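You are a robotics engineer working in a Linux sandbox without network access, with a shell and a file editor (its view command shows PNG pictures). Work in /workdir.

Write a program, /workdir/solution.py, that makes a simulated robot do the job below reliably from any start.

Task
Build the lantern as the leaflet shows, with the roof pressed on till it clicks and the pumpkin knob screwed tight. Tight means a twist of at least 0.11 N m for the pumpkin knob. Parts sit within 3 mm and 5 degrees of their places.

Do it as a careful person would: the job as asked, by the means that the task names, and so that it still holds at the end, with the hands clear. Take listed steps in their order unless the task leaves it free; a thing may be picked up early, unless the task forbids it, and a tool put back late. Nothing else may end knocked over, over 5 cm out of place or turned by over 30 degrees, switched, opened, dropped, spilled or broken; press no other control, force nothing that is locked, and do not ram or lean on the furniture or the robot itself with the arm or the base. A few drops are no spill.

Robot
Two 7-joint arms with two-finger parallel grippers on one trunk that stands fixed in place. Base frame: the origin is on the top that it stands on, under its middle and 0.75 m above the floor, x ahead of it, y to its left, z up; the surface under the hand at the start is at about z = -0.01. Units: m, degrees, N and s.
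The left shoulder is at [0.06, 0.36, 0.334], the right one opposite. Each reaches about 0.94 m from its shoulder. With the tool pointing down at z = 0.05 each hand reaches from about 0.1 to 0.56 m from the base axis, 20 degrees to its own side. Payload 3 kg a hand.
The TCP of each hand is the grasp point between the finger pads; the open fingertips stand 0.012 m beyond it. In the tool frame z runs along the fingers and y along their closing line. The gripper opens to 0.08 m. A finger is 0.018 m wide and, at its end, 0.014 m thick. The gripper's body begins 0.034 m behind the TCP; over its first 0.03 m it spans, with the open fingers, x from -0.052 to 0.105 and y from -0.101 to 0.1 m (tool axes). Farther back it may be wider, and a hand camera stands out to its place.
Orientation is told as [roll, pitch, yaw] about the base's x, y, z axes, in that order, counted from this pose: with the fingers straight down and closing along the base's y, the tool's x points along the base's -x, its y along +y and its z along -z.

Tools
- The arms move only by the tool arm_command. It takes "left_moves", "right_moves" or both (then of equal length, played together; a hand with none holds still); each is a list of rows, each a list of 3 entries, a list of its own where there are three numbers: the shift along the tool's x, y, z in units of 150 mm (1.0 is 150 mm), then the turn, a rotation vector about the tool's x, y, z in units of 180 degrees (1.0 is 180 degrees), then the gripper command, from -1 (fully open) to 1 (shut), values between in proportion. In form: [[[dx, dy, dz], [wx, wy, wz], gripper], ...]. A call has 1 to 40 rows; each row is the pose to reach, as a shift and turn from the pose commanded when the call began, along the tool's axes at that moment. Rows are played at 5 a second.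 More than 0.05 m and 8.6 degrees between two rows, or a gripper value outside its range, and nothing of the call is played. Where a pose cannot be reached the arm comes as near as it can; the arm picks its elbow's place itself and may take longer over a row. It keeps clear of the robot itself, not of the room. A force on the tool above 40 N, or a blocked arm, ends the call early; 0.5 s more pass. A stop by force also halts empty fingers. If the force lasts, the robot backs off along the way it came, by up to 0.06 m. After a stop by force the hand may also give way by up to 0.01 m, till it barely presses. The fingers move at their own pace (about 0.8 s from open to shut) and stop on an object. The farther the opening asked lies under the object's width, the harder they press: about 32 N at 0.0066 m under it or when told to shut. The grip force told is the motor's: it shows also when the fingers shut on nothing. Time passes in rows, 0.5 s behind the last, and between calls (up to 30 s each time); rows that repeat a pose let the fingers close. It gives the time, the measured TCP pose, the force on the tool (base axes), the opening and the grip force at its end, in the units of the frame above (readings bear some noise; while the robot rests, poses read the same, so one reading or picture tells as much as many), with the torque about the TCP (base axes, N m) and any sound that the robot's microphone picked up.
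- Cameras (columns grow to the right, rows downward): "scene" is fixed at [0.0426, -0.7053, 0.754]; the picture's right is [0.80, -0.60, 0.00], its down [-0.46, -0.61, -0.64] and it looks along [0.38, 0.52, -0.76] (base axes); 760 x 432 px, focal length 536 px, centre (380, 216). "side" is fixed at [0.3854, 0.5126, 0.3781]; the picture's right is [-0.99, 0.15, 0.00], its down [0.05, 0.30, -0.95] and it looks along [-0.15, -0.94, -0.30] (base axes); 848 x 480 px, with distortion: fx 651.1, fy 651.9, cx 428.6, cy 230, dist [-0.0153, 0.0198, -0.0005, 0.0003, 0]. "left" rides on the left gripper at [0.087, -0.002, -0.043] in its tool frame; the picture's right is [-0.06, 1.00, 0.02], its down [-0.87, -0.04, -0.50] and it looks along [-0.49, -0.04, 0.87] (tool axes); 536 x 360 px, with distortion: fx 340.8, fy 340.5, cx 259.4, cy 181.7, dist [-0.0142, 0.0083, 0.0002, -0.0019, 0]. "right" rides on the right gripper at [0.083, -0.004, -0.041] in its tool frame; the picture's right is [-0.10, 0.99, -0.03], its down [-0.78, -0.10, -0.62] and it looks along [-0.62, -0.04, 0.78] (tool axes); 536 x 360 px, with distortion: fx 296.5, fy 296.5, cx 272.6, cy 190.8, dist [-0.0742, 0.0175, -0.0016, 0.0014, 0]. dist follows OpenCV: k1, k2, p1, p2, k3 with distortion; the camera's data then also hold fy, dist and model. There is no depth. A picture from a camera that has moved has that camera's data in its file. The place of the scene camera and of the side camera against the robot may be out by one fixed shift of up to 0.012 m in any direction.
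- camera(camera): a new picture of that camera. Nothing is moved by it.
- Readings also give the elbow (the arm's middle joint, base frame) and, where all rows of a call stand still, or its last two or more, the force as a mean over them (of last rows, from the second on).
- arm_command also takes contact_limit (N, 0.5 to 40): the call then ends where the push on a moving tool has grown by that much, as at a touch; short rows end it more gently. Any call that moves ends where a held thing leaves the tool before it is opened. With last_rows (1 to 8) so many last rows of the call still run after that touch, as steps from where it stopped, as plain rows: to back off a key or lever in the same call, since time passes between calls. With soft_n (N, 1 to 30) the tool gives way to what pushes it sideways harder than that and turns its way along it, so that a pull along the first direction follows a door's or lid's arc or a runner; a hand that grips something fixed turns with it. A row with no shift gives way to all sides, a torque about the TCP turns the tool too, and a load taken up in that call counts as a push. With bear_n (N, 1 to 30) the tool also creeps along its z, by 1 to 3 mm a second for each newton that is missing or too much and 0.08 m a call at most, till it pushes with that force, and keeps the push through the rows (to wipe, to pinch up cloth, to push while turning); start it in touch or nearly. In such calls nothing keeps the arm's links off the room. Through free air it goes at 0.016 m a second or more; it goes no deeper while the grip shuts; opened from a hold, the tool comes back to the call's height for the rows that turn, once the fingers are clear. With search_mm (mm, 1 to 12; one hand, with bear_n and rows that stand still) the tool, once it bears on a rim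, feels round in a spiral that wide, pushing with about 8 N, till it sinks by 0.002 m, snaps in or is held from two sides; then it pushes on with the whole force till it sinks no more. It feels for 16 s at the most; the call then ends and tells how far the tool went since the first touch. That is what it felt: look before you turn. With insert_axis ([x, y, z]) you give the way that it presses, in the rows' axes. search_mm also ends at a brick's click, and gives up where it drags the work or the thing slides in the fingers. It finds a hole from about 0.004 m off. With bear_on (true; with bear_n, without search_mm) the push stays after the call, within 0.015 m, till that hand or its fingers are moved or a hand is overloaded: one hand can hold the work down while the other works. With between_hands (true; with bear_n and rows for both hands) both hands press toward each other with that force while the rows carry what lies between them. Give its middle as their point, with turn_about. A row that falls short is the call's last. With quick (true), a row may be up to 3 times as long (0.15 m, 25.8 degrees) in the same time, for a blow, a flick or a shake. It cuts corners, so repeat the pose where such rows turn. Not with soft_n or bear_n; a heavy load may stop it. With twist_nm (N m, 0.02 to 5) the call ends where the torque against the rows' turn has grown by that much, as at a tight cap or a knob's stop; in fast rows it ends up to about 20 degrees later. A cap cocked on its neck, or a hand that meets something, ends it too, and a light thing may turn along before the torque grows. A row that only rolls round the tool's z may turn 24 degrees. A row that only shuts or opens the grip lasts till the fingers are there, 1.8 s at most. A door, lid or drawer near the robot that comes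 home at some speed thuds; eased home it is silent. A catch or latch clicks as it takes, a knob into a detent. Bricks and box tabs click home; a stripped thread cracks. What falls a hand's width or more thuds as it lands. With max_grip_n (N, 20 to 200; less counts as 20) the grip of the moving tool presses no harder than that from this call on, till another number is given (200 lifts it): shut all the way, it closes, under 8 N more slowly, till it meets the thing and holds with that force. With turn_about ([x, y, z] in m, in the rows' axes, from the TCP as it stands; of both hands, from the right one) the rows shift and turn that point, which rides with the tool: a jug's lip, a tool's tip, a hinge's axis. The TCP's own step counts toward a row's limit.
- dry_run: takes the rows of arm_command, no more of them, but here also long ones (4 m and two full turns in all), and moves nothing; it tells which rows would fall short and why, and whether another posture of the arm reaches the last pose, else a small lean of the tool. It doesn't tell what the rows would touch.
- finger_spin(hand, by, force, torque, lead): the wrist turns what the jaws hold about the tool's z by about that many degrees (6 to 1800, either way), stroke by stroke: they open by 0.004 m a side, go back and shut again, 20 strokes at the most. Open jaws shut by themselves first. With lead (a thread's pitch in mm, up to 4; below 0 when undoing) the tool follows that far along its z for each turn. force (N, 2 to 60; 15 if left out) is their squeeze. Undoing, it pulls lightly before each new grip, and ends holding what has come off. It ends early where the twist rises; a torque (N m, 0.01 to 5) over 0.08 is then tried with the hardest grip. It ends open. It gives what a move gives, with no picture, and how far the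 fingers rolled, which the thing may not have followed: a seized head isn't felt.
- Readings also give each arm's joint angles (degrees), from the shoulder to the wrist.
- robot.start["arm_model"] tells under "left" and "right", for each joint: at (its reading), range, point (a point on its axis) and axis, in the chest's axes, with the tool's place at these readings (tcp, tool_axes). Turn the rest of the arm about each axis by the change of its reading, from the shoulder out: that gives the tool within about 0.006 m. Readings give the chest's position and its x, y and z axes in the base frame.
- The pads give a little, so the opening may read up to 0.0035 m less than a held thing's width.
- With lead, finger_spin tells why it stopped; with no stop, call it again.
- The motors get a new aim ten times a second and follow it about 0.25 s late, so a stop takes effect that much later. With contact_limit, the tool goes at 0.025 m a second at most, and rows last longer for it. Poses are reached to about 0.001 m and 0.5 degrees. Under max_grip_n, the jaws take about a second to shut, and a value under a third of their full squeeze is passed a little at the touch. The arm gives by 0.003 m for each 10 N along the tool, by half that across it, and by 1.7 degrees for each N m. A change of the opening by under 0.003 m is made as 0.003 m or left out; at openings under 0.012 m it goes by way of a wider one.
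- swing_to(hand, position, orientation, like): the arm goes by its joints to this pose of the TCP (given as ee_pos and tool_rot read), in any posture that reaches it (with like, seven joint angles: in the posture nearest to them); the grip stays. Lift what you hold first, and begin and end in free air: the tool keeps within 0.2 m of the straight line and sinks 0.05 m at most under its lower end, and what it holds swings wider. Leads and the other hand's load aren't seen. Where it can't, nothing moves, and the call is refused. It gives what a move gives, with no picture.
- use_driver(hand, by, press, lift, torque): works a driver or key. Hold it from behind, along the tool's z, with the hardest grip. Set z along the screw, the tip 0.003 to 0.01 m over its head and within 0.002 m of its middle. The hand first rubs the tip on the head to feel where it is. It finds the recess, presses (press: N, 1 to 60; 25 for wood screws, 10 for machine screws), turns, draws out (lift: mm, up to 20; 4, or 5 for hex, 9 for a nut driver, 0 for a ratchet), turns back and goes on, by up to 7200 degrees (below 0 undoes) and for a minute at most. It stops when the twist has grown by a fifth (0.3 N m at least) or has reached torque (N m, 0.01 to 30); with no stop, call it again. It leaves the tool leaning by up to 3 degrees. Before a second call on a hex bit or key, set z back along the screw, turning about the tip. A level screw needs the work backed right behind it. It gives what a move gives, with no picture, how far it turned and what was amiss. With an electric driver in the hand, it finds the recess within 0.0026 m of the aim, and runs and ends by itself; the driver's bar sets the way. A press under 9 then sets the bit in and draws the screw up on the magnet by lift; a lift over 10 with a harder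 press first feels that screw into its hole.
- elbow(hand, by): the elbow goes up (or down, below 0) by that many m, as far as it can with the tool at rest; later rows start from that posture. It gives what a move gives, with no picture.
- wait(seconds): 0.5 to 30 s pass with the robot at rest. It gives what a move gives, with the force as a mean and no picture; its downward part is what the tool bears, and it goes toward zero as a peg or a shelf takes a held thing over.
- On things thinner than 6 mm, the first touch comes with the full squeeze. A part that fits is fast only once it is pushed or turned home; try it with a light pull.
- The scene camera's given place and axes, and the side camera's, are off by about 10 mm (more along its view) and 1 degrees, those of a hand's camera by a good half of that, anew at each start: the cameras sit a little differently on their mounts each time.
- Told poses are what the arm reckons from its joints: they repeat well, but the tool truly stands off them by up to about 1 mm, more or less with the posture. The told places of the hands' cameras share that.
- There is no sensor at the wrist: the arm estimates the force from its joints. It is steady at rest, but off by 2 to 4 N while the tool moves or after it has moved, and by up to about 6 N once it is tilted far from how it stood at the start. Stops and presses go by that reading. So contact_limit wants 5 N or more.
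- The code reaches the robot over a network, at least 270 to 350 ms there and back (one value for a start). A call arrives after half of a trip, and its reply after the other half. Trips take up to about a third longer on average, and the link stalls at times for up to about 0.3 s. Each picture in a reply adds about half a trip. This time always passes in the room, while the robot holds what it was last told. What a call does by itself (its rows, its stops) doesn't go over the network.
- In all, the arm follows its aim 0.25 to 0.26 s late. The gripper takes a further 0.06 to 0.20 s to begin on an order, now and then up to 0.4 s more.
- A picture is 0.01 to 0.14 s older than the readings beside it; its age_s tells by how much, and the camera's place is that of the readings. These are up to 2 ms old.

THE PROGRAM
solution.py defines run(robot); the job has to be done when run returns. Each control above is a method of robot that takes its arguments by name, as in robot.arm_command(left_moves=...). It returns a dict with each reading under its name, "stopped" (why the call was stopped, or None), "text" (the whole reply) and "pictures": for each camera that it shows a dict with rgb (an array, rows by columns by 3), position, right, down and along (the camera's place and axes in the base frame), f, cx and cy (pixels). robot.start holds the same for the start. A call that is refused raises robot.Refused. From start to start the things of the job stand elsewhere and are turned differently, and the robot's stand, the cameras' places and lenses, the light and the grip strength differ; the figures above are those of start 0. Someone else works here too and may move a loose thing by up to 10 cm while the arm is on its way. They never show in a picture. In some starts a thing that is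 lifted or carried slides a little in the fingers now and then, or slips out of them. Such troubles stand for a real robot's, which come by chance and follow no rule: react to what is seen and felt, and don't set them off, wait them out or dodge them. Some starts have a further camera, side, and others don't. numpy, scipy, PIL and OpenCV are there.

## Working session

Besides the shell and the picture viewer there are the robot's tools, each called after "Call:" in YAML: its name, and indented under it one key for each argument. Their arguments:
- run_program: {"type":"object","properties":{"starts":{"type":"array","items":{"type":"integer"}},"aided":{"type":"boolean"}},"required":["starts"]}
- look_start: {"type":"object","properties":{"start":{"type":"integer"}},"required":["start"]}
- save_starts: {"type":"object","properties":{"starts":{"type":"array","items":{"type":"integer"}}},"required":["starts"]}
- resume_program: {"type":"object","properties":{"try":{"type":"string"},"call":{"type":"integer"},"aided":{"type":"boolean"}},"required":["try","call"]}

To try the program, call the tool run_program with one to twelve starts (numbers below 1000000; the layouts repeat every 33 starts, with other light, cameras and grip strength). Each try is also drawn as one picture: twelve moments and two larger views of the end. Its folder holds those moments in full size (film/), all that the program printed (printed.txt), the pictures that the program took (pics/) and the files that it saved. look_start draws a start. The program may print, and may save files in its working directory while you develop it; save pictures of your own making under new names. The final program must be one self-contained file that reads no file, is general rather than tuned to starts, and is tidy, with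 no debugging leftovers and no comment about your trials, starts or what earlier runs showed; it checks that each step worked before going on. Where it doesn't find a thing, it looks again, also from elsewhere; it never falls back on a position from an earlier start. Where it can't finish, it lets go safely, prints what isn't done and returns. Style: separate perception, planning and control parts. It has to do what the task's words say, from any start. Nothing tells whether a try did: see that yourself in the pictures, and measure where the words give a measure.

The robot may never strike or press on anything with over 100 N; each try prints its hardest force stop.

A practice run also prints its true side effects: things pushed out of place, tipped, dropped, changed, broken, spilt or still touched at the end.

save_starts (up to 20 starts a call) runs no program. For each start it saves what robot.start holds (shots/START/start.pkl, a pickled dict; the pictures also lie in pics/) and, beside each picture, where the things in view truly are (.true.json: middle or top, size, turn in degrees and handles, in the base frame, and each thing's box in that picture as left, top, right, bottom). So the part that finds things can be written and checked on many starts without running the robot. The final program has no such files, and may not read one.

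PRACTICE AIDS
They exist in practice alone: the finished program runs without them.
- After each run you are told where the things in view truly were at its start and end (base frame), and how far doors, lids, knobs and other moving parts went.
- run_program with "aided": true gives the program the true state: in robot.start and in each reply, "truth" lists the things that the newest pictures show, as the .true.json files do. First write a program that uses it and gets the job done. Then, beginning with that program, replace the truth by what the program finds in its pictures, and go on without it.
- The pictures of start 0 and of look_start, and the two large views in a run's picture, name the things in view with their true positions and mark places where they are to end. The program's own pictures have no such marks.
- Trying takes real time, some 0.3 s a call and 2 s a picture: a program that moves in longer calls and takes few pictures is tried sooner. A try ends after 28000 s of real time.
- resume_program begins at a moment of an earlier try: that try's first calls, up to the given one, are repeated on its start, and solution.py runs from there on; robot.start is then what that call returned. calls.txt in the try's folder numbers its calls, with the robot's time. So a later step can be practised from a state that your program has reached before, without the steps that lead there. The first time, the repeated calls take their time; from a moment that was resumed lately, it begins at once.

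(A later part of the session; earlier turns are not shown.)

Call:
run_program:
  starts: [321,322,323,324,325,326,327,328,329,334,336,347]

```text
start 321: the program ran to its end; ended at 1205 s after 742 calls; force stops 0; side effects: none; picture: runs/055_start321/film.png
truly, at the start (base frame, m): lantern frame middle [0.277, -0.111, 0.046], turned -94.0 degrees; battery candle middle [0.18, -0.289, 0.035], turned 2.0 degrees; orange pane middle [0.361, -0.301, 0.044], turned -81.0 degrees; green pane middle [0.309, -0.31, 0.044], turned -81.0 degrees; purple pane middle [0.263, -0.317, 0.044], turned -81.0 degrees; yellow pane middle [0.4, -0.295, 0.044], turned -81.0 degrees; lantern roof middle [0.203, 0.057, 0.031], turned 95.0 degrees; pumpkin knob middle [0.256, -0.426, 0.014], turned 169.0 degrees; skeleton leaflet middle [0.428, -0.633, 0.132], turned -111.0 degrees; lantern leaflet middle [0.589, -0.147, 0.132], turned -89.0 degrees; skeleton arm middle [0.221, -0.494, 0.095], turned -94.0 degrees; skeleton arm middle [0.177, -0.49, 0.095], turned -94.0 degrees; pane holder middle [0.334, -0.306, 0.009], turned -81.0 degrees; limb holder middle [0.176, -0.494, 0.035], turned -94.0 degrees; thumb knob middle [0.457, 0.204, 0.019], turned 115.0 degrees; skeleton leg middle [0.102, -0.465, 0.044], turned -94.0 degrees
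truly, at the end (base frame, m): lantern frame middle [0.276, -0.111, 0.046], turned -102.0 degrees; battery candle middle [0.276, -0.112, 0.049], turned 51.0 degrees; orange pane middle [0.229, -0.102, 0.052], turned -101.0 degrees; green pane middle [0.267, -0.159, 0.052], turned -11.0 degrees; purple pane middle [0.324, -0.121, 0.052], turned -102.0 degrees; yellow pane middle [0.285, -0.064, 0.052], turned 168.0 degrees; lantern roof middle [0.276, -0.111, 0.116], turned 78.0 degrees; pumpkin knob middle [0.276, -0.111, 0.153], turned -143.0 degrees; pane holder middle [0.336, -0.305, 0.009], turned -81.0 degrees; lantern leaflet middle [0.589, -0.147, 0.132], turned -89.0 degrees; skeleton leg middle [0.101, -0.465, 0.044], turned -94.0 degrees; skeleton arm middle [0.177, -0.49, 0.095], turned -94.0 degrees; skeleton leg middle [0.098, -0.513, 0.044], turned -94.0 degrees; green spider leg middle [0.289, 0.237, 0.032], turned -94.0 degrees; green spider leg middle [0.33, 0.234, 0.032], turned -94.0 degrees; green spider leg middle [0.247, 0.24, 0.032], turned -94.0 degrees
The lantern is built.

start 322: the program ran to its end; ended at 1160 s after 745 calls; force stops 0; side effects: none; picture: runs/055_start322/film.png
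truly, at the start (base frame, m): lantern frame middle [0.339, -0.249, 0.041], turned 168.0 degrees; battery candle middle [0.229, -0.331, 0.03], turned -124.0 degrees; orange pane middle [0.355, -0.514, 0.039], turned -5.0 degrees; green pane middle [0.368, -0.376, 0.039], turned 175.0 degrees; purple pane middle [0.364, -0.422, 0.039], turned 175.0 degrees; yellow pane middle [0.359, -0.472, 0.039], turned -5.0 degrees; lantern roof middle [0.349, -0.099, 0.026], turned -97.0 degrees; pumpkin knob middle [0.11, -0.25, 0.009], turned 106.0 degrees; pane holder middle [0.361, -0.447, 0.004], turned 175.0 degrees; lantern leaflet middle [0.587, -0.277, 0.127], turned -91.0 degrees; skeleton arm middle [0.2, -0.627, 0.09], turned -97.0 degrees; thumb knob middle [0.47, 0.027, 0.014], turned 34.0 degrees; skeleton arm middle [0.156, -0.622, 0.09], turned -97.0 degrees; limb holder middle [0.155, -0.626, 0.03], turned -97.0 degrees; sweet dish middle [0.485, 0.122, 0.009], turned 83.0 degrees; green spider leg middle [0.378, 0.091, 0.027], turned -97.0 degrees
truly, at the end (base frame, m): lantern frame middle [0.334, -0.25, 0.041], turned 151.0 degrees; battery candle middle [0.334, -0.25, 0.044], turned -62.0 degrees; orange pane middle [0.312, -0.293, 0.047], turned -29.0 degrees; green pane middle [0.377, -0.273, 0.047], turned -118.0 degrees; purple pane middle [0.357, -0.207, 0.047], turned 151.0 degrees; yellow pane middle [0.292, -0.227, 0.047], turned 61.0 degrees; lantern roof middle [0.334, -0.25, 0.111], turned -119.0 degrees; pumpkin knob middle [0.334, -0.25, 0.148], turned 47.0 degrees; lantern leaflet middle [0.587, -0.277, 0.127], turned -91.0 degrees; pane holder middle [0.361, -0.444, 0.004], turned 175.0 degrees; green spider leg middle [0.253, 0.105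, 0.027], turned -97.0 degrees; green spider leg middle [0.295, 0.101, 0.027], turned -97.0 degrees; green spider leg middle [0.337, 0.096, 0.027], turned -97.0 degrees; green spider leg middle [0.378, 0.091, 0.027], turned -97.0 degrees; thumb knob middle [0.47, 0.027, 0.014], turned 34.0 degrees; green leg holder middle [0.319, 0.126, 0.007], turned -97.0 degrees
The lantern is built.

start 323: the program ran to its end; ended at 1251 s after 753 calls; force stops 0; side effects: none; picture: runs/055_start323/film.png
truly, at the start (base frame, m): lantern frame middle [0.148, -0.166, 0.038], turned 32.0 degrees; battery candle middle [0.311, -0.008, 0.028], turned 142.0 degrees; orange pane middle [0.204, 0.089, 0.037], turned -94.0 degrees; green pane middle [0.246, 0.086, 0.037], turned -94.0 degrees; purple pane middle [0.108, 0.097, 0.037], turned -94.0 degrees; yellow pane middle [0.154, 0.093, 0.037], turned -94.0 degrees; lantern roof middle [0.254, -0.343, 0.023], turned -176.0 degrees; pumpkin knob middle [0.337, -0.16, 0.007], turned -135.0 degrees; lantern leaflet middle [0.51, -0.087, 0.125], turned -84.0 degrees; skeleton leaflet middle [0.469, -0.593, 0.125], turned -131.0 degrees; skeleton arm middle [0.253, -0.469, 0.088], turned -83.0 degrees; skeleton arm middle [0.21, -0.474, 0.088], turned -83.0 degrees; limb holder middle [0.21, -0.478, 0.027], turned -83.0 degrees
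truly, at the end (base frame, m): lantern frame middle [0.149, -0.166, 0.038], turned 19.0 degrees; battery candle middle [0.149, -0.167, 0.042], turned 161.0 degrees; orange pane middle [0.103, -0.182, 0.045], turned 109.0 degrees; green pane middle [0.165, -0.211, 0.045], turned 19.0 degrees; purple pane middle [0.195, -0.15, 0.045], turned -71.0 degrees; yellow pane middle [0.133, -0.121, 0.045], turned 19.0 degrees; lantern roof middle [0.149, -0.166, 0.108], turned 19.0 degrees; pumpkin knob middle [0.149, -0.166, 0.145], turned 135.0 degrees; pane holder middle [0.179, 0.091, 0.001], turned -94.0 degrees; skeleton leg middle [0.131, -0.464, 0.037], turned -83.0 degrees; skeleton arm middle [0.21, -0.474, 0.088], turned -83.0 degrees; skeleton arm middle [0.253, -0.469, 0.088], turned -83.0 degrees; limb holder middle [0.21, -0.478, 0.027], turned -83.0 degrees; skeleton leg middle [0.136, -0.511, 0.037], turned -83.0 degrees; lantern leaflet middle [0.51, -0.087, 0.125], turned -84.0 degrees; skull middle [0.004, -0.519, 0.015], turned -120.0 degrees
Setback: the roof slipped out of the fingers
Setback: the roof slipped out of the fingers
The lantern is built.

start 324: the program ran to its end; ended at 1225 s after 780 calls; force stops 0; side effects: none; picture: runs/055_start324/film.png
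truly, at the start (base frame, m): lantern frame middle [0.291, -0.127, 0.045], turned -98.0 degrees; battery candle middle [0.174, -0.101, 0.034], turned 24.0 degrees; orange pane middle [0.271, -0.321, 0.044], turned 98.0 degrees; green pane middle [0.367, -0.308, 0.044], turned 98.0 degrees; purple pane middle [0.317, -0.315, 0.044], turned -82.0 degrees; yellow pane middle [0.408, -0.303, 0.044], turned -82.0 degrees; lantern roof middle [0.243, 0.055, 0.03], turned 87.0 degrees; pumpkin knob middle [0.156, -0.254, 0.013], turned 15.0 degrees; skeleton leaflet middle [0.397, -0.63, 0.132], turned -115.0 degrees; skeleton arm middle [0.22, -0.493, 0.095], turned -90.0 degrees; skeleton arm middle [0.176, -0.493, 0.095], turned -90.0 degrees; lantern leaflet middle [0.562, -0.181, 0.132], turned -88.0 degrees; limb holder middle [0.175, -0.497, 0.034], turned -90.0 degrees; skeleton leg middle [0.099, -0.521, 0.044], turned -90.0 degrees; stone tomb middle [0.134, -0.639, 0.088], turned -69.0 degrees; skeleton leg middle [0.099, -0.473, 0.044], turned -90.0 degrees
truly, at the end (base frame, m): lantern frame middle [0.291, -0.126, 0.045], turned -105.0 degrees; battery candle middle [0.291, -0.127, 0.048], turned 105.0 degrees; orange pane middle [0.278, -0.173, 0.052], turned -15.0 degrees; green pane middle [0.337, -0.139, 0.052], turned 75.0 degrees; purple pane middle [0.303, -0.08, 0.052], turned -15.0 degrees; yellow pane middle [0.244, -0.114, 0.052], turned -105.0 degrees; lantern roof middle [0.291, -0.126, 0.115], turned 75.0 degrees; pumpkin knob middle [0.291, -0.126, 0.152], turned 164.0 degrees; lantern leaflet middle [0.562, -0.181, 0.132], turned -88.0 degrees; pane holder middle [0.341, -0.312, 0.008], turned -82.0 degrees; thumb knob middle [0.387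, 0.143, 0.018], turned 44.0 degrees; skeleton arm middle [0.22, -0.493, 0.095], turned -90.0 degrees; skeleton arm middle [0.176, -0.493, 0.095], turned -90.0 degrees; green spider leg middle [0.268, 0.242, 0.031], turned -90.0 degrees; green spider leg middle [0.31, 0.242, 0.031], turned -90.0 degrees; green spider leg middle [0.226, 0.241, 0.031], turned -90.0 degrees
Setback: the candle slipped out of the fingers
Setback: the purple pane slipped out of the fingers
The lantern is built.

start 325: the program ran to its end; ended at 1193 s after 719 calls; force stops 1, the hardest at 40 N; side effects: none; picture: runs/055_start325/film.png
truly, at the start (base frame, m): lantern frame middle [0.356, -0.251, 0.045], turned -173.0 degrees; battery candle middle [0.202, -0.297, 0.035], turned 94.0 degrees; orange pane middle [0.351, -0.092, 0.044], turned -82.0 degrees; green pane middle [0.256, -0.105, 0.044], turned -82.0 degrees; purple pane middle [0.392, -0.086, 0.044], turned -82.0 degrees; yellow pane middle [0.301, -0.099, 0.044], turned -82.0 degrees; lantern roof middle [0.351, -0.474, 0.03], turned 119.0 degrees; pumpkin knob middle [0.172, -0.418, 0.014], turned -67.0 degrees; skeleton arm middle [0.318, -0.63, 0.095], turned -84.0 degrees; skeleton arm middle [0.274, -0.635, 0.095], turned -84.0 degrees; limb holder middle [0.274, -0.639, 0.034], turned -84.0 degrees; skeleton leg middle [0.195, -0.624, 0.044], turned -84.0 degrees; skeleton leaflet middle [0.537, -0.748, 0.132], turned -101.0 degrees; skeleton leg middle [0.201, -0.671, 0.044], turned -84.0 degrees; lantern leaflet middle [0.606, -0.144, 0.132], turned -77.0 degrees; thumb knob middle [0.378, 0.028, 0.019], turned 85.0 degrees
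truly, at the end (base frame, m): lantern frame middle [0.357, -0.251, 0.045], turned 174.0 degrees; battery candle middle [0.356, -0.251, 0.049], turned 36.0 degrees; orange pane middle [0.308, -0.247, 0.052], turned -96.0 degrees; green pane middle [0.352, -0.3, 0.052], turned 174.0 degrees; purple pane middle [0.404, -0.256, 0.052], turned -96.0 degrees; yellow pane middle [0.361, -0.203, 0.052], turned 174.0 degrees; lantern roof middle [0.357, -0.251, 0.116], turned 174.0 degrees; pumpkin knob middle [0.357, -0.251, 0.152], turned 80.0 degrees; pane holder middle [0.325, -0.095, 0.008], turned -82.0 degrees; lantern leaflet middle [0.606, -0.144, 0.132], turned -77.0 degrees; skeleton arm middle [0.318, -0.63, 0.095], turned -84.0 degrees; skeleton arm middle [0.274, -0.635, 0.095], turned -84.0 degrees; thumb knob middle [0.378, 0.028, 0.019], turned 85.0 degrees; limb holder middle [0.274, -0.639, 0.034], turned -84.0 degrees; skeleton leg middle [0.195, -0.624, 0.044], turned -84.0 degrees; green spider leg middle [0.333, 0.109, 0.032], turned -84.0 degrees
Setback: the candle slipped out of the fingers
The lantern is built.

start 326: the program ran to its end; ended at 1197 s after 749 calls; force stops 0; side effects: none; picture: runs/055_start326/film.png
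truly, at the start (base frame, m): lantern frame middle [0.149, -0.185, 0.04], turned -131.0 degrees; battery candle middle [0.294, -0.425, 0.03], turned -87.0 degrees; orange pane middle [0.331, -0.031, 0.039], turned 101.0 degrees; green pane middle [0.286, -0.04, 0.039], turned -79.0 degrees; purple pane middle [0.421, -0.013, 0.039], turned -79.0 degrees; yellow pane middle [0.38, -0.021, 0.039], turned 101.0 degrees; lantern roof middle [0.356, -0.332, 0.025], turned -95.0 degrees; pumpkin knob middle [0.2, -0.361, 0.009], turned 41.0 degrees; skeleton leaflet middle [0.39, -0.708, 0.127], turned -87.0 degrees; skeleton arm middle [0.215, -0.551, 0.09], turned -94.0 degrees; skeleton arm middle [0.171, -0.548, 0.09], turned -94.0 degrees; lantern leaflet middle [0.55, -0.25, 0.127], turned -94.0 degrees; limb holder middle [0.17, -0.552, 0.029], turned -94.0 degrees; thumb knob middle [0.493, 0.122, 0.014], turned 112.0 degrees; skeleton leg middle [0.095, -0.522, 0.039], turned -94.0 degrees; pane holder middle [0.356, -0.026, 0.003], turned -79.0 degrees
truly, at the end (base frame, m): lantern frame middle [0.151, -0.153, 0.04], turned -140.0 degrees; battery candle middle [0.15, -0.154, 0.044], turned -136.0 degrees; orange pane middle [0.114, -0.184, 0.047], turned -49.0 degrees; green pane middle [0.182, -0.19, 0.047], turned -139.0 degrees; purple pane middle [0.188, -0.122, 0.047], turned -50.0 degrees; yellow pane middle [0.119, -0.117, 0.047], turned 40.0 degrees; lantern roof middle [0.151, -0.153, 0.11], turned -49.0 degrees; pumpkin knob middle [0.151, -0.153, 0.147], turned -144.0 degrees; pane holder middle [0.354, -0.027, 0.003], turned -79.0 degrees; green spider leg middle [0.237, 0.183, 0.027], turned -94.0 degrees; green spider leg middle [0.279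, 0.18, 0.027], turned -94.0 degrees; skeleton leg middle [0.095, -0.522, 0.039], turned -94.0 degrees; green spider leg middle [0.321, 0.177, 0.027], turned -94.0 degrees; skeleton arm middle [0.171, -0.548, 0.09], turned -94.0 degrees; skeleton arm middle [0.215, -0.551, 0.09], turned -94.0 degrees; lantern leaflet middle [0.55, -0.25, 0.127], turned -94.0 degrees
The lantern is built.

start 327: the program ran to its end; ended at 1264 s after 723 calls; force stops 0; side effects: none; picture: runs/055_start327/film.png
truly, at the start (base frame, m): lantern frame middle [0.259, -0.095, 0.04], turned 81.0 degrees; battery candle middle [0.179, -0.332, 0.029], turned 121.0 degrees; orange pane middle [0.302, 0.088, 0.038], turned 98.0 degrees; green pane middle [0.165, 0.068, 0.038], turned -82.0 degrees; purple pane middle [0.26, 0.082, 0.038], turned 98.0 degrees; yellow pane middle [0.211, 0.075, 0.038], turned -82.0 degrees; lantern roof middle [0.364, -0.255, 0.025], turned 73.0 degrees; pumpkin knob middle [0.408, -0.403, 0.008], turned -52.0 degrees; lantern leaflet middle [0.543, -0.099, 0.126], turned -82.0 degrees; thumb knob middle [0.365, 0.165, 0.013], turned 56.0 degrees; sweet dish middle [0.407, 0.299, 0.008], turned 96.0 degrees; green spider leg middle [0.311, 0.245, 0.026], turned -84.0 degrees; skeleton leaflet middle [0.513, -0.669, 0.126], turned -78.0 degrees; green spider leg middle [0.269, 0.241, 0.026], turned -84.0 degrees; pane holder middle [0.236, 0.078, 0.003], turned -82.0 degrees; skeleton arm middle [0.296, -0.495, 0.089], turned -84.0 degrees
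truly, at the end (base frame, m): lantern frame middle [0.258, -0.095, 0.04], turned 77.0 degrees; battery candle middle [0.258, -0.095, 0.043], turned -16.0 degrees; orange pane middle [0.247, -0.142, 0.046], turned -12.0 degrees; green pane middle [0.305, -0.105, 0.046], turned -102.0 degrees; purple pane middle [0.269, -0.048, 0.046], turned 167.0 degrees; yellow pane middle [0.211, -0.084, 0.046], turned -102.0 degrees; lantern roof middle [0.258, -0.095, 0.11], turned 77.0 degrees; pumpkin knob middle [0.258, -0.095, 0.147], turned 70.0 degrees; pane holder middle [0.233, 0.078, 0.003], turned -82.0 degrees; lantern leaflet middle [0.543, -0.099, 0.126], turned -82.0 degrees; thumb knob middle [0.365, 0.165, 0.013], turned 56.0 degrees; green spider leg middle [0.311, 0.245, 0.026], turned -84.0 degrees; green spider leg middle [0.227, 0.236, 0.026], turned -84.0 degrees; green spider leg middle [0.269, 0.241, 0.026], turned -84.0 degrees; green spider leg middle [0.185, 0.231, 0.026], turned -84.0 degrees; sweet dish middle [0.407, 0.299, 0.008], turned 96.0 degrees
Setback: the candle was not where it had been
Setback: neither hand has room to get the candle to its seat
The lantern is built.

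start 328: the program ran to its end; ended at 1151 s after 700 calls; force stops 0; side effects: none; picture: runs/055_start328/film.png
truly, at the start (base frame, m): lantern frame middle [0.308, -0.168, 0.042], turned -2.0 degrees; battery candle middle [0.128, -0.203, 0.032], turned -88.0 degrees; orange pane middle [0.384, -0.464, 0.041], turned 10.0 degrees; green pane middle [0.368, -0.374, 0.041], turned -170.0 degrees; purple pane middle [0.36, -0.328, 0.041], turned -170.0 degrees; yellow pane middle [0.377, -0.423, 0.041], turned 10.0 degrees; lantern roof middle [0.305, 0.009, 0.027], turned -164.0 degrees; pumpkin knob middle [0.258, -0.408, 0.011], turned -136.0 degrees; skeleton arm middle [0.285, -0.561, 0.092], turned -84.0 degrees; lantern leaflet middle [0.583, -0.126, 0.129], turned -78.0 degrees; skeleton arm middle [0.242, -0.566, 0.092], turned -84.0 degrees; skeleton leaflet middle [0.488, -0.716, 0.129], turned -75.0 degrees; pane holder middle [0.372, -0.398, 0.005], turned -170.0 degrees; limb holder middle [0.241, -0.57, 0.031], turned -84.0 degrees; thumb knob middle [0.432, 0.129, 0.016], turned 84.0 degrees; skeleton leg middle [0.163, -0.553, 0.041], turned -84.0 degrees
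truly, at the end (base frame, m): lantern frame middle [0.309, -0.167, 0.042], turned -8.0 degrees; battery candle middle [0.309, -0.168, 0.046], turned -81.0 degrees; orange pane middle [0.261, -0.161, 0.049], turned -98.0 degrees; green pane middle [0.302, -0.215, 0.049], turned 172.0 degrees; purple pane middle [0.357, -0.173, 0.049], turned -98.0 degrees; yellow pane middle [0.315, -0.12, 0.049], turned -8.0 degrees; lantern roof middle [0.309, -0.167, 0.113], turned 172.0 degrees; pumpkin knob middle [0.309, -0.167, 0.149], turned 79.0 degrees; lantern leaflet middle [0.583, -0.126, 0.129], turned -78.0 degrees; pane holder middle [0.373, -0.4, 0.005], turned -170.0 degrees; thumb knob middle [0.432, 0.129, 0.016], turned 84.0 degrees; skeleton arm middle [0.285, -0.561, 0.092], turned -84.0 degrees; green spider leg middle [0.269, 0.174, 0.029], turned -84.0 degrees; green spider leg middle [0.31, 0.178, 0.029], turned -84.0 degrees; green spider leg middle [0.227, 0.17, 0.029], turned -84.0 degrees; green spider leg middle [0.185, 0.166, 0.029], turned -84.0 degrees
Setback: the candle was not where it had been
Setback: the roof slipped out of the fingers
The lantern is built.

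start 329: the program ran to its end; ended at 1119 s after 670 calls; force stops 0; side effects: none; picture: runs/055_start329/film.png
truly, at the start (base frame, m): lantern frame middle [0.328, -0.21, 0.04], turned 27.0 degrees; battery candle middle [0.217, -0.4, 0.029], turned -51.0 degrees; orange pane middle [0.224, -0.093, 0.038], turned 107.0 degrees; green pane middle [0.356, -0.052, 0.038], turned -73.0 degrees; purple pane middle [0.316, -0.065, 0.038], turned 107.0 degrees; yellow pane middle [0.268, -0.08, 0.038], turned -73.0 degrees; lantern roof middle [0.36, -0.419, 0.025], turned 105.0 degrees; pumpkin knob middle [0.189, -0.244, 0.008], turned -22.0 degrees; lantern leaflet middle [0.575, -0.153, 0.126], turned -93.0 degrees; skeleton leaflet middle [0.413, -0.735, 0.126], turned -128.0 degrees; thumb knob middle [0.418, 0.018, 0.013], turned 95.0 degrees; sweet dish middle [0.447, 0.208, 0.008], turned 86.0 degrees; green spider leg middle [0.343, 0.136, 0.026], turned -92.0 degrees
truly, at the end (base frame, m): lantern frame middle [0.328, -0.21, 0.04], turned 16.0 degrees; battery candle middle [0.328, -0.21, 0.043], turned -64.0 degrees; orange pane middle [0.282, -0.224, 0.046], turned 106.0 degrees; green pane middle [0.342, -0.256, 0.046], turned -163.0 degrees; purple pane middle [0.374, -0.196, 0.046], turned 107.0 degrees; yellow pane middle [0.314, -0.164, 0.046], turned -164.0 degrees; lantern roof middle [0.328, -0.21, 0.11], turned 106.0 degrees; pumpkin knob middle [0.328, -0.21, 0.147], turned -140.0 degrees; pane holder middle [0.29, -0.072, 0.003], turned -72.0 degrees; lantern leaflet middle [0.575, -0.153, 0.126], turned -93.0 degrees; thumb knob middle [0.418, 0.018, 0.013], turned 95.0 degrees; green spider leg middle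 [0.217, 0.141, 0.026], turned -92.0 degrees; green spider leg middle [0.259, 0.139, 0.026], turned -92.0 degrees; green spider leg middle [0.343, 0.136, 0.026], turned -92.0 degrees; green spider leg middle [0.301, 0.138, 0.026], turned -92.0 degrees; green leg holder middle [0.281, 0.167, 0.006], turned -92.0 degrees
The lantern is built.

start 334: the program ran to its end; ended at 1080 s after 654 calls; force stops 0; side effects: none; picture: runs/055_start334/film.png
truly, at the start (base frame, m): lantern frame middle [0.303, -0.341, 0.04], turned 154.0 degrees; battery candle middle [0.123, -0.211, 0.03], turned -148.0 degrees; orange pane middle [0.38, -0.154, 0.039], turned 64.0 degrees; green pane middle [0.297, -0.114, 0.039], turned -116.0 degrees; purple pane middle [0.255, -0.094, 0.039], turned -116.0 degrees; yellow pane middle [0.342, -0.136, 0.039], turned 64.0 degrees; lantern roof middle [0.319, -0.567, 0.025], turned -111.0 degrees; pumpkin knob middle [0.117, -0.459, 0.009], turned 154.0 degrees; thumb knob middle [0.463, -0.077, 0.014], turned 128.0 degrees; lantern leaflet middle [0.537, -0.37, 0.127], turned -90.0 degrees; green spider leg middle [0.355, 0.027, 0.027], turned -96.0 degrees; sweet dish middle [0.456, 0.093, 0.009], turned 94.0 degrees; spider leaflet middle [0.62, 0.223, 0.127], turned -89.0 degrees; pane holder middle [0.32, -0.125, 0.003], turned -116.0 degrees; green spider leg middle [0.313, 0.031, 0.027], turned -96.0 degrees; green spider leg middle [0.271, 0.036, 0.027], turned -96.0 degrees
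truly, at the end (base frame, m): lantern frame middle [0.305, -0.343, 0.04], turned 140.0 degrees; battery candle middle [0.305, -0.344, 0.044], turned 96.0 degrees; orange pane middle [0.275, -0.381, 0.047], turned -39.0 degrees; green pane middle [0.343, -0.373, 0.047], turned -129.0 degrees; purple pane middle [0.336, -0.306, 0.047], turned -40.0 degrees; yellow pane middle [0.268, -0.313, 0.047], turned -129.0 degrees; lantern roof middle [0.305, -0.343, 0.111], turned -40.0 degrees; pumpkin knob middle [0.305, -0.343, 0.147], turned -141.0 degrees; lantern leaflet middle [0.537, -0.37, 0.127], turned -90.0 degrees; limb holder middle [0.135, -0.691, 0.029], turned -96.0 degrees; skeleton leg middle [0.061, -0.659, 0.039], turned -96.0 degrees; pane holder middle [0.319, -0.125, 0.003], turned -116.0 degrees; skeleton leg middle [0.056, -0.707, 0.039], turned -96.0 degrees; skeleton leaflet middle [0.361, -0.863, 0.127], turned -121.0 degrees; thumb knob middle [0.463, -0.077, 0.014], turned 128.0 degrees; skull middle [-0.057, -0.622, 0.017], turned -94.0 degrees
The lantern is built.

start 336: the program ran to its end; ended at 1210 s after 763 calls; force stops 0; side effects: none; picture: runs/055_start336/film.png
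truly, at the start (base frame, m): lantern frame middle [0.357, -0.325, 0.043], turned -130.0 degrees; battery candle middle [0.176, -0.439, 0.033], turned -105.0 degrees; orange pane middle [0.243, -0.536, 0.042], turned 87.0 degrees; green pane middle [0.339, -0.541, 0.042], turned 87.0 degrees; purple pane middle [0.289, -0.539, 0.042], turned -93.0 degrees; yellow pane middle [0.381, -0.544, 0.042], turned -93.0 degrees; lantern roof middle [0.297, -0.146, 0.028], turned -92.0 degrees; pumpkin knob middle [0.065, -0.478, 0.012], turned 48.0 degrees; lantern leaflet middle [0.579, -0.281, 0.13], turned -94.0 degrees; thumb knob middle [0.424, -0.017, 0.017], turned 82.0 degrees; sweet dish middle [0.424, 0.098, 0.012], turned 94.0 degrees; skeleton arm middle [0.279, -0.69, 0.093], turned -86.0 degrees; green spider leg middle [0.325, 0.048, 0.03], turned -86.0 degrees; pane holder middle [0.314, -0.54, 0.006], turned -93.0 degrees; skeleton arm middle [0.235, -0.693, 0.093], turned -86.0 degrees; spider leaflet middle [0.559, 0.256, 0.13], turned -81.0 degrees
truly, at the end (base frame, m): lantern frame middle [0.358, -0.325, 0.043], turned -139.0 degrees; battery candle middle [0.357, -0.325, 0.047], turned 12.0 degrees; orange pane middle [0.322, -0.357, 0.05], turned 131.0 degrees; green pane middle [0.39, -0.361, 0.05], turned -139.0 degrees; purple pane middle [0.394, -0.293, 0.05], turned -49.0 degrees; yellow pane middle [0.326, -0.288, 0.05], turned 41.0 degrees; lantern roof middle [0.358, -0.325, 0.113], turned -49.0 degrees; pumpkin knob middle [0.358, -0.325, 0.15], turned 134.0 degrees; lantern leaflet middle [0.579, -0.281, 0.13], turned -94.0 degrees; pane holder middle [0.314, -0.54, 0.006], turned -93.0 degrees; skeleton arm middle [0.279, -0.69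, 0.093], turned -86.0 degrees; thumb knob middle [0.424, -0.017, 0.017], turned 82.0 degrees; skeleton arm middle [0.235, -0.693, 0.093], turned -86.0 degrees; limb holder middle [0.235, -0.697, 0.032], turned -86.0 degrees; green spider leg middle [0.325, 0.048, 0.03], turned -86.0 degrees; green spider leg middle [0.283, 0.046, 0.03], turned -86.0 degrees
The lantern is built.

start 347: the program ran to its end; ended at 1076 s after 686 calls; force stops 0; side effects: none; picture: runs/055_start347/film.png
truly, at the start (base frame, m): lantern frame middle [0.305, -0.522, 0.041], turned 17.0 degrees; battery candle middle [0.122, -0.562, 0.03], turned -174.0 degrees; orange pane middle [0.362, -0.355, 0.04], turned 52.0 degrees; green pane middle [0.289, -0.299, 0.04], turned -128.0 degrees; purple pane middle [0.253, -0.271, 0.04], turned -128.0 degrees; yellow pane middle [0.329, -0.33, 0.04], turned 52.0 degrees; lantern roof middle [0.352, -0.727, 0.026], turned 178.0 degrees; pumpkin knob middle [0.143, -0.731, 0.009], turned -103.0 degrees; spider leaflet middle [0.617, 0.092, 0.128], turned -90.0 degrees; skeleton arm middle [0.219, -0.855, 0.091], turned -90.0 degrees; skeleton arm middle [0.263, -0.855, 0.091], turned -90.0 degrees; skeleton leg middle [0.142, -0.836, 0.04], turned -90.0 degrees; skeleton leg middle [0.142, -0.884, 0.04], turned -90.0 degrees; limb holder middle [0.219, -0.859, 0.03], turned -90.0 degrees; sweet dish middle [0.453, -0.088, 0.009], turned 96.0 degrees; thumb knob middle [0.462, -0.215, 0.014], turned 92.0 degrees
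truly, at the end (base frame, m): lantern frame middle [0.304, -0.52, 0.041], turned 6.0 degrees; battery candle middle [0.304, -0.519, 0.044], turned -167.0 degrees; orange pane middle [0.256, -0.525, 0.048], turned -84.0 degrees; green pane middle [0.31, -0.567, 0.048], turned -174.0 degrees; purple pane middle [0.352, -0.514, 0.048], turned 96.0 degrees; yellow pane middle [0.299, -0.471, 0.048], turned 6.0 degrees; lantern roof middle [0.304, -0.52, 0.111], turned -84.0 degrees; pumpkin knob middle [0.304, -0.52, 0.148], turned -53.0 degrees; lantern leaflet middle [0.582, -0.459, 0.128], turned -90.0 degrees; thumb knob middle [0.462, -0.215, 0.014], turned 92.0 degrees; pane holder middle [0.309, -0.314, 0.004], turned -127.0 degrees; green spider leg middle [0.357, -0.121, 0.027], turned -90.0 degrees; green spider leg middle [0.315, -0.121, 0.027], turned -90.0 degrees; green spider leg middle [0.273, -0.121, 0.027], turned -90.0 degrees; sweet dish middle [0.453, -0.088, 0.009], turned 96.0 degrees; skeleton arm middle [0.263, -0.855, 0.091], turned -90.0 degrees
The lantern is built.
```

View /workdir/runs/055_start325/film.png

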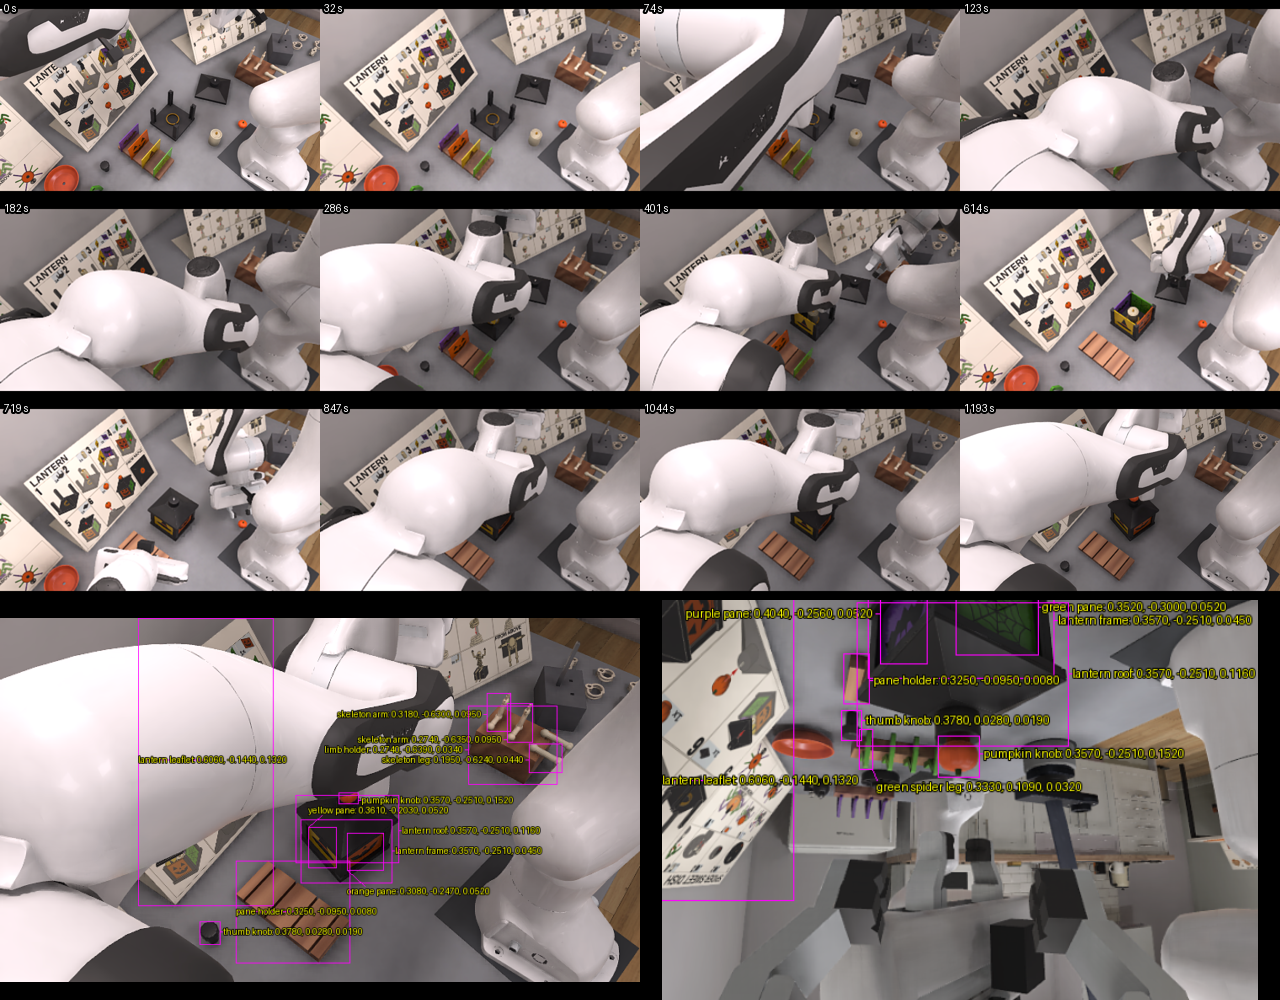

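```bash
cd /workdir && awk '{print NF}' runs/055_start325/calls.txt | sort | uniq -c; grep -i "stop\|force" runs/055_start325/calls.txt | head; for d in runs/04[1-8]_* runs/05[34]_*; do grep -H "passed 40\|above 40\|over 40\|40 N" $d/printed.txt | cut -c1-330 | head -2; done | head
```

```text
    719 4
runs/041_start86/printed.txt:  #370 arm_command right 657.0 [0.292, -0.4734, 0.041] [-0.1, 19.9, 4.3] q [-25   7   0 167 -23  26  -7]  F [0.6, -1.9, 3.7] -0.07 g 0.0437 0.1 {'stopped': 'stopped in row 1 (right hand): the force on the tool passed its limit at 40 N (the readings are from after the stop); the commanded pose is now 
runs/048_start280/printed.txt:  #916 arm_command right 1742.4 [0.1682, -0.4343, 0.042] [-30.8, 26.1, -79.8] q [ 76  62 -69 168  69  80  -5]  F [0.8, 0.9, 2.7] 0.16 g 0.0 0.2 {'stopped': 'stopped in row 3 (right hand): the force on the tool passed its limit at 40 N (the readings are from after the stop); the commanded pose is now
```

```bash
cd /workdir && ./mk exp/dev.py
```

```text
(no output)
```

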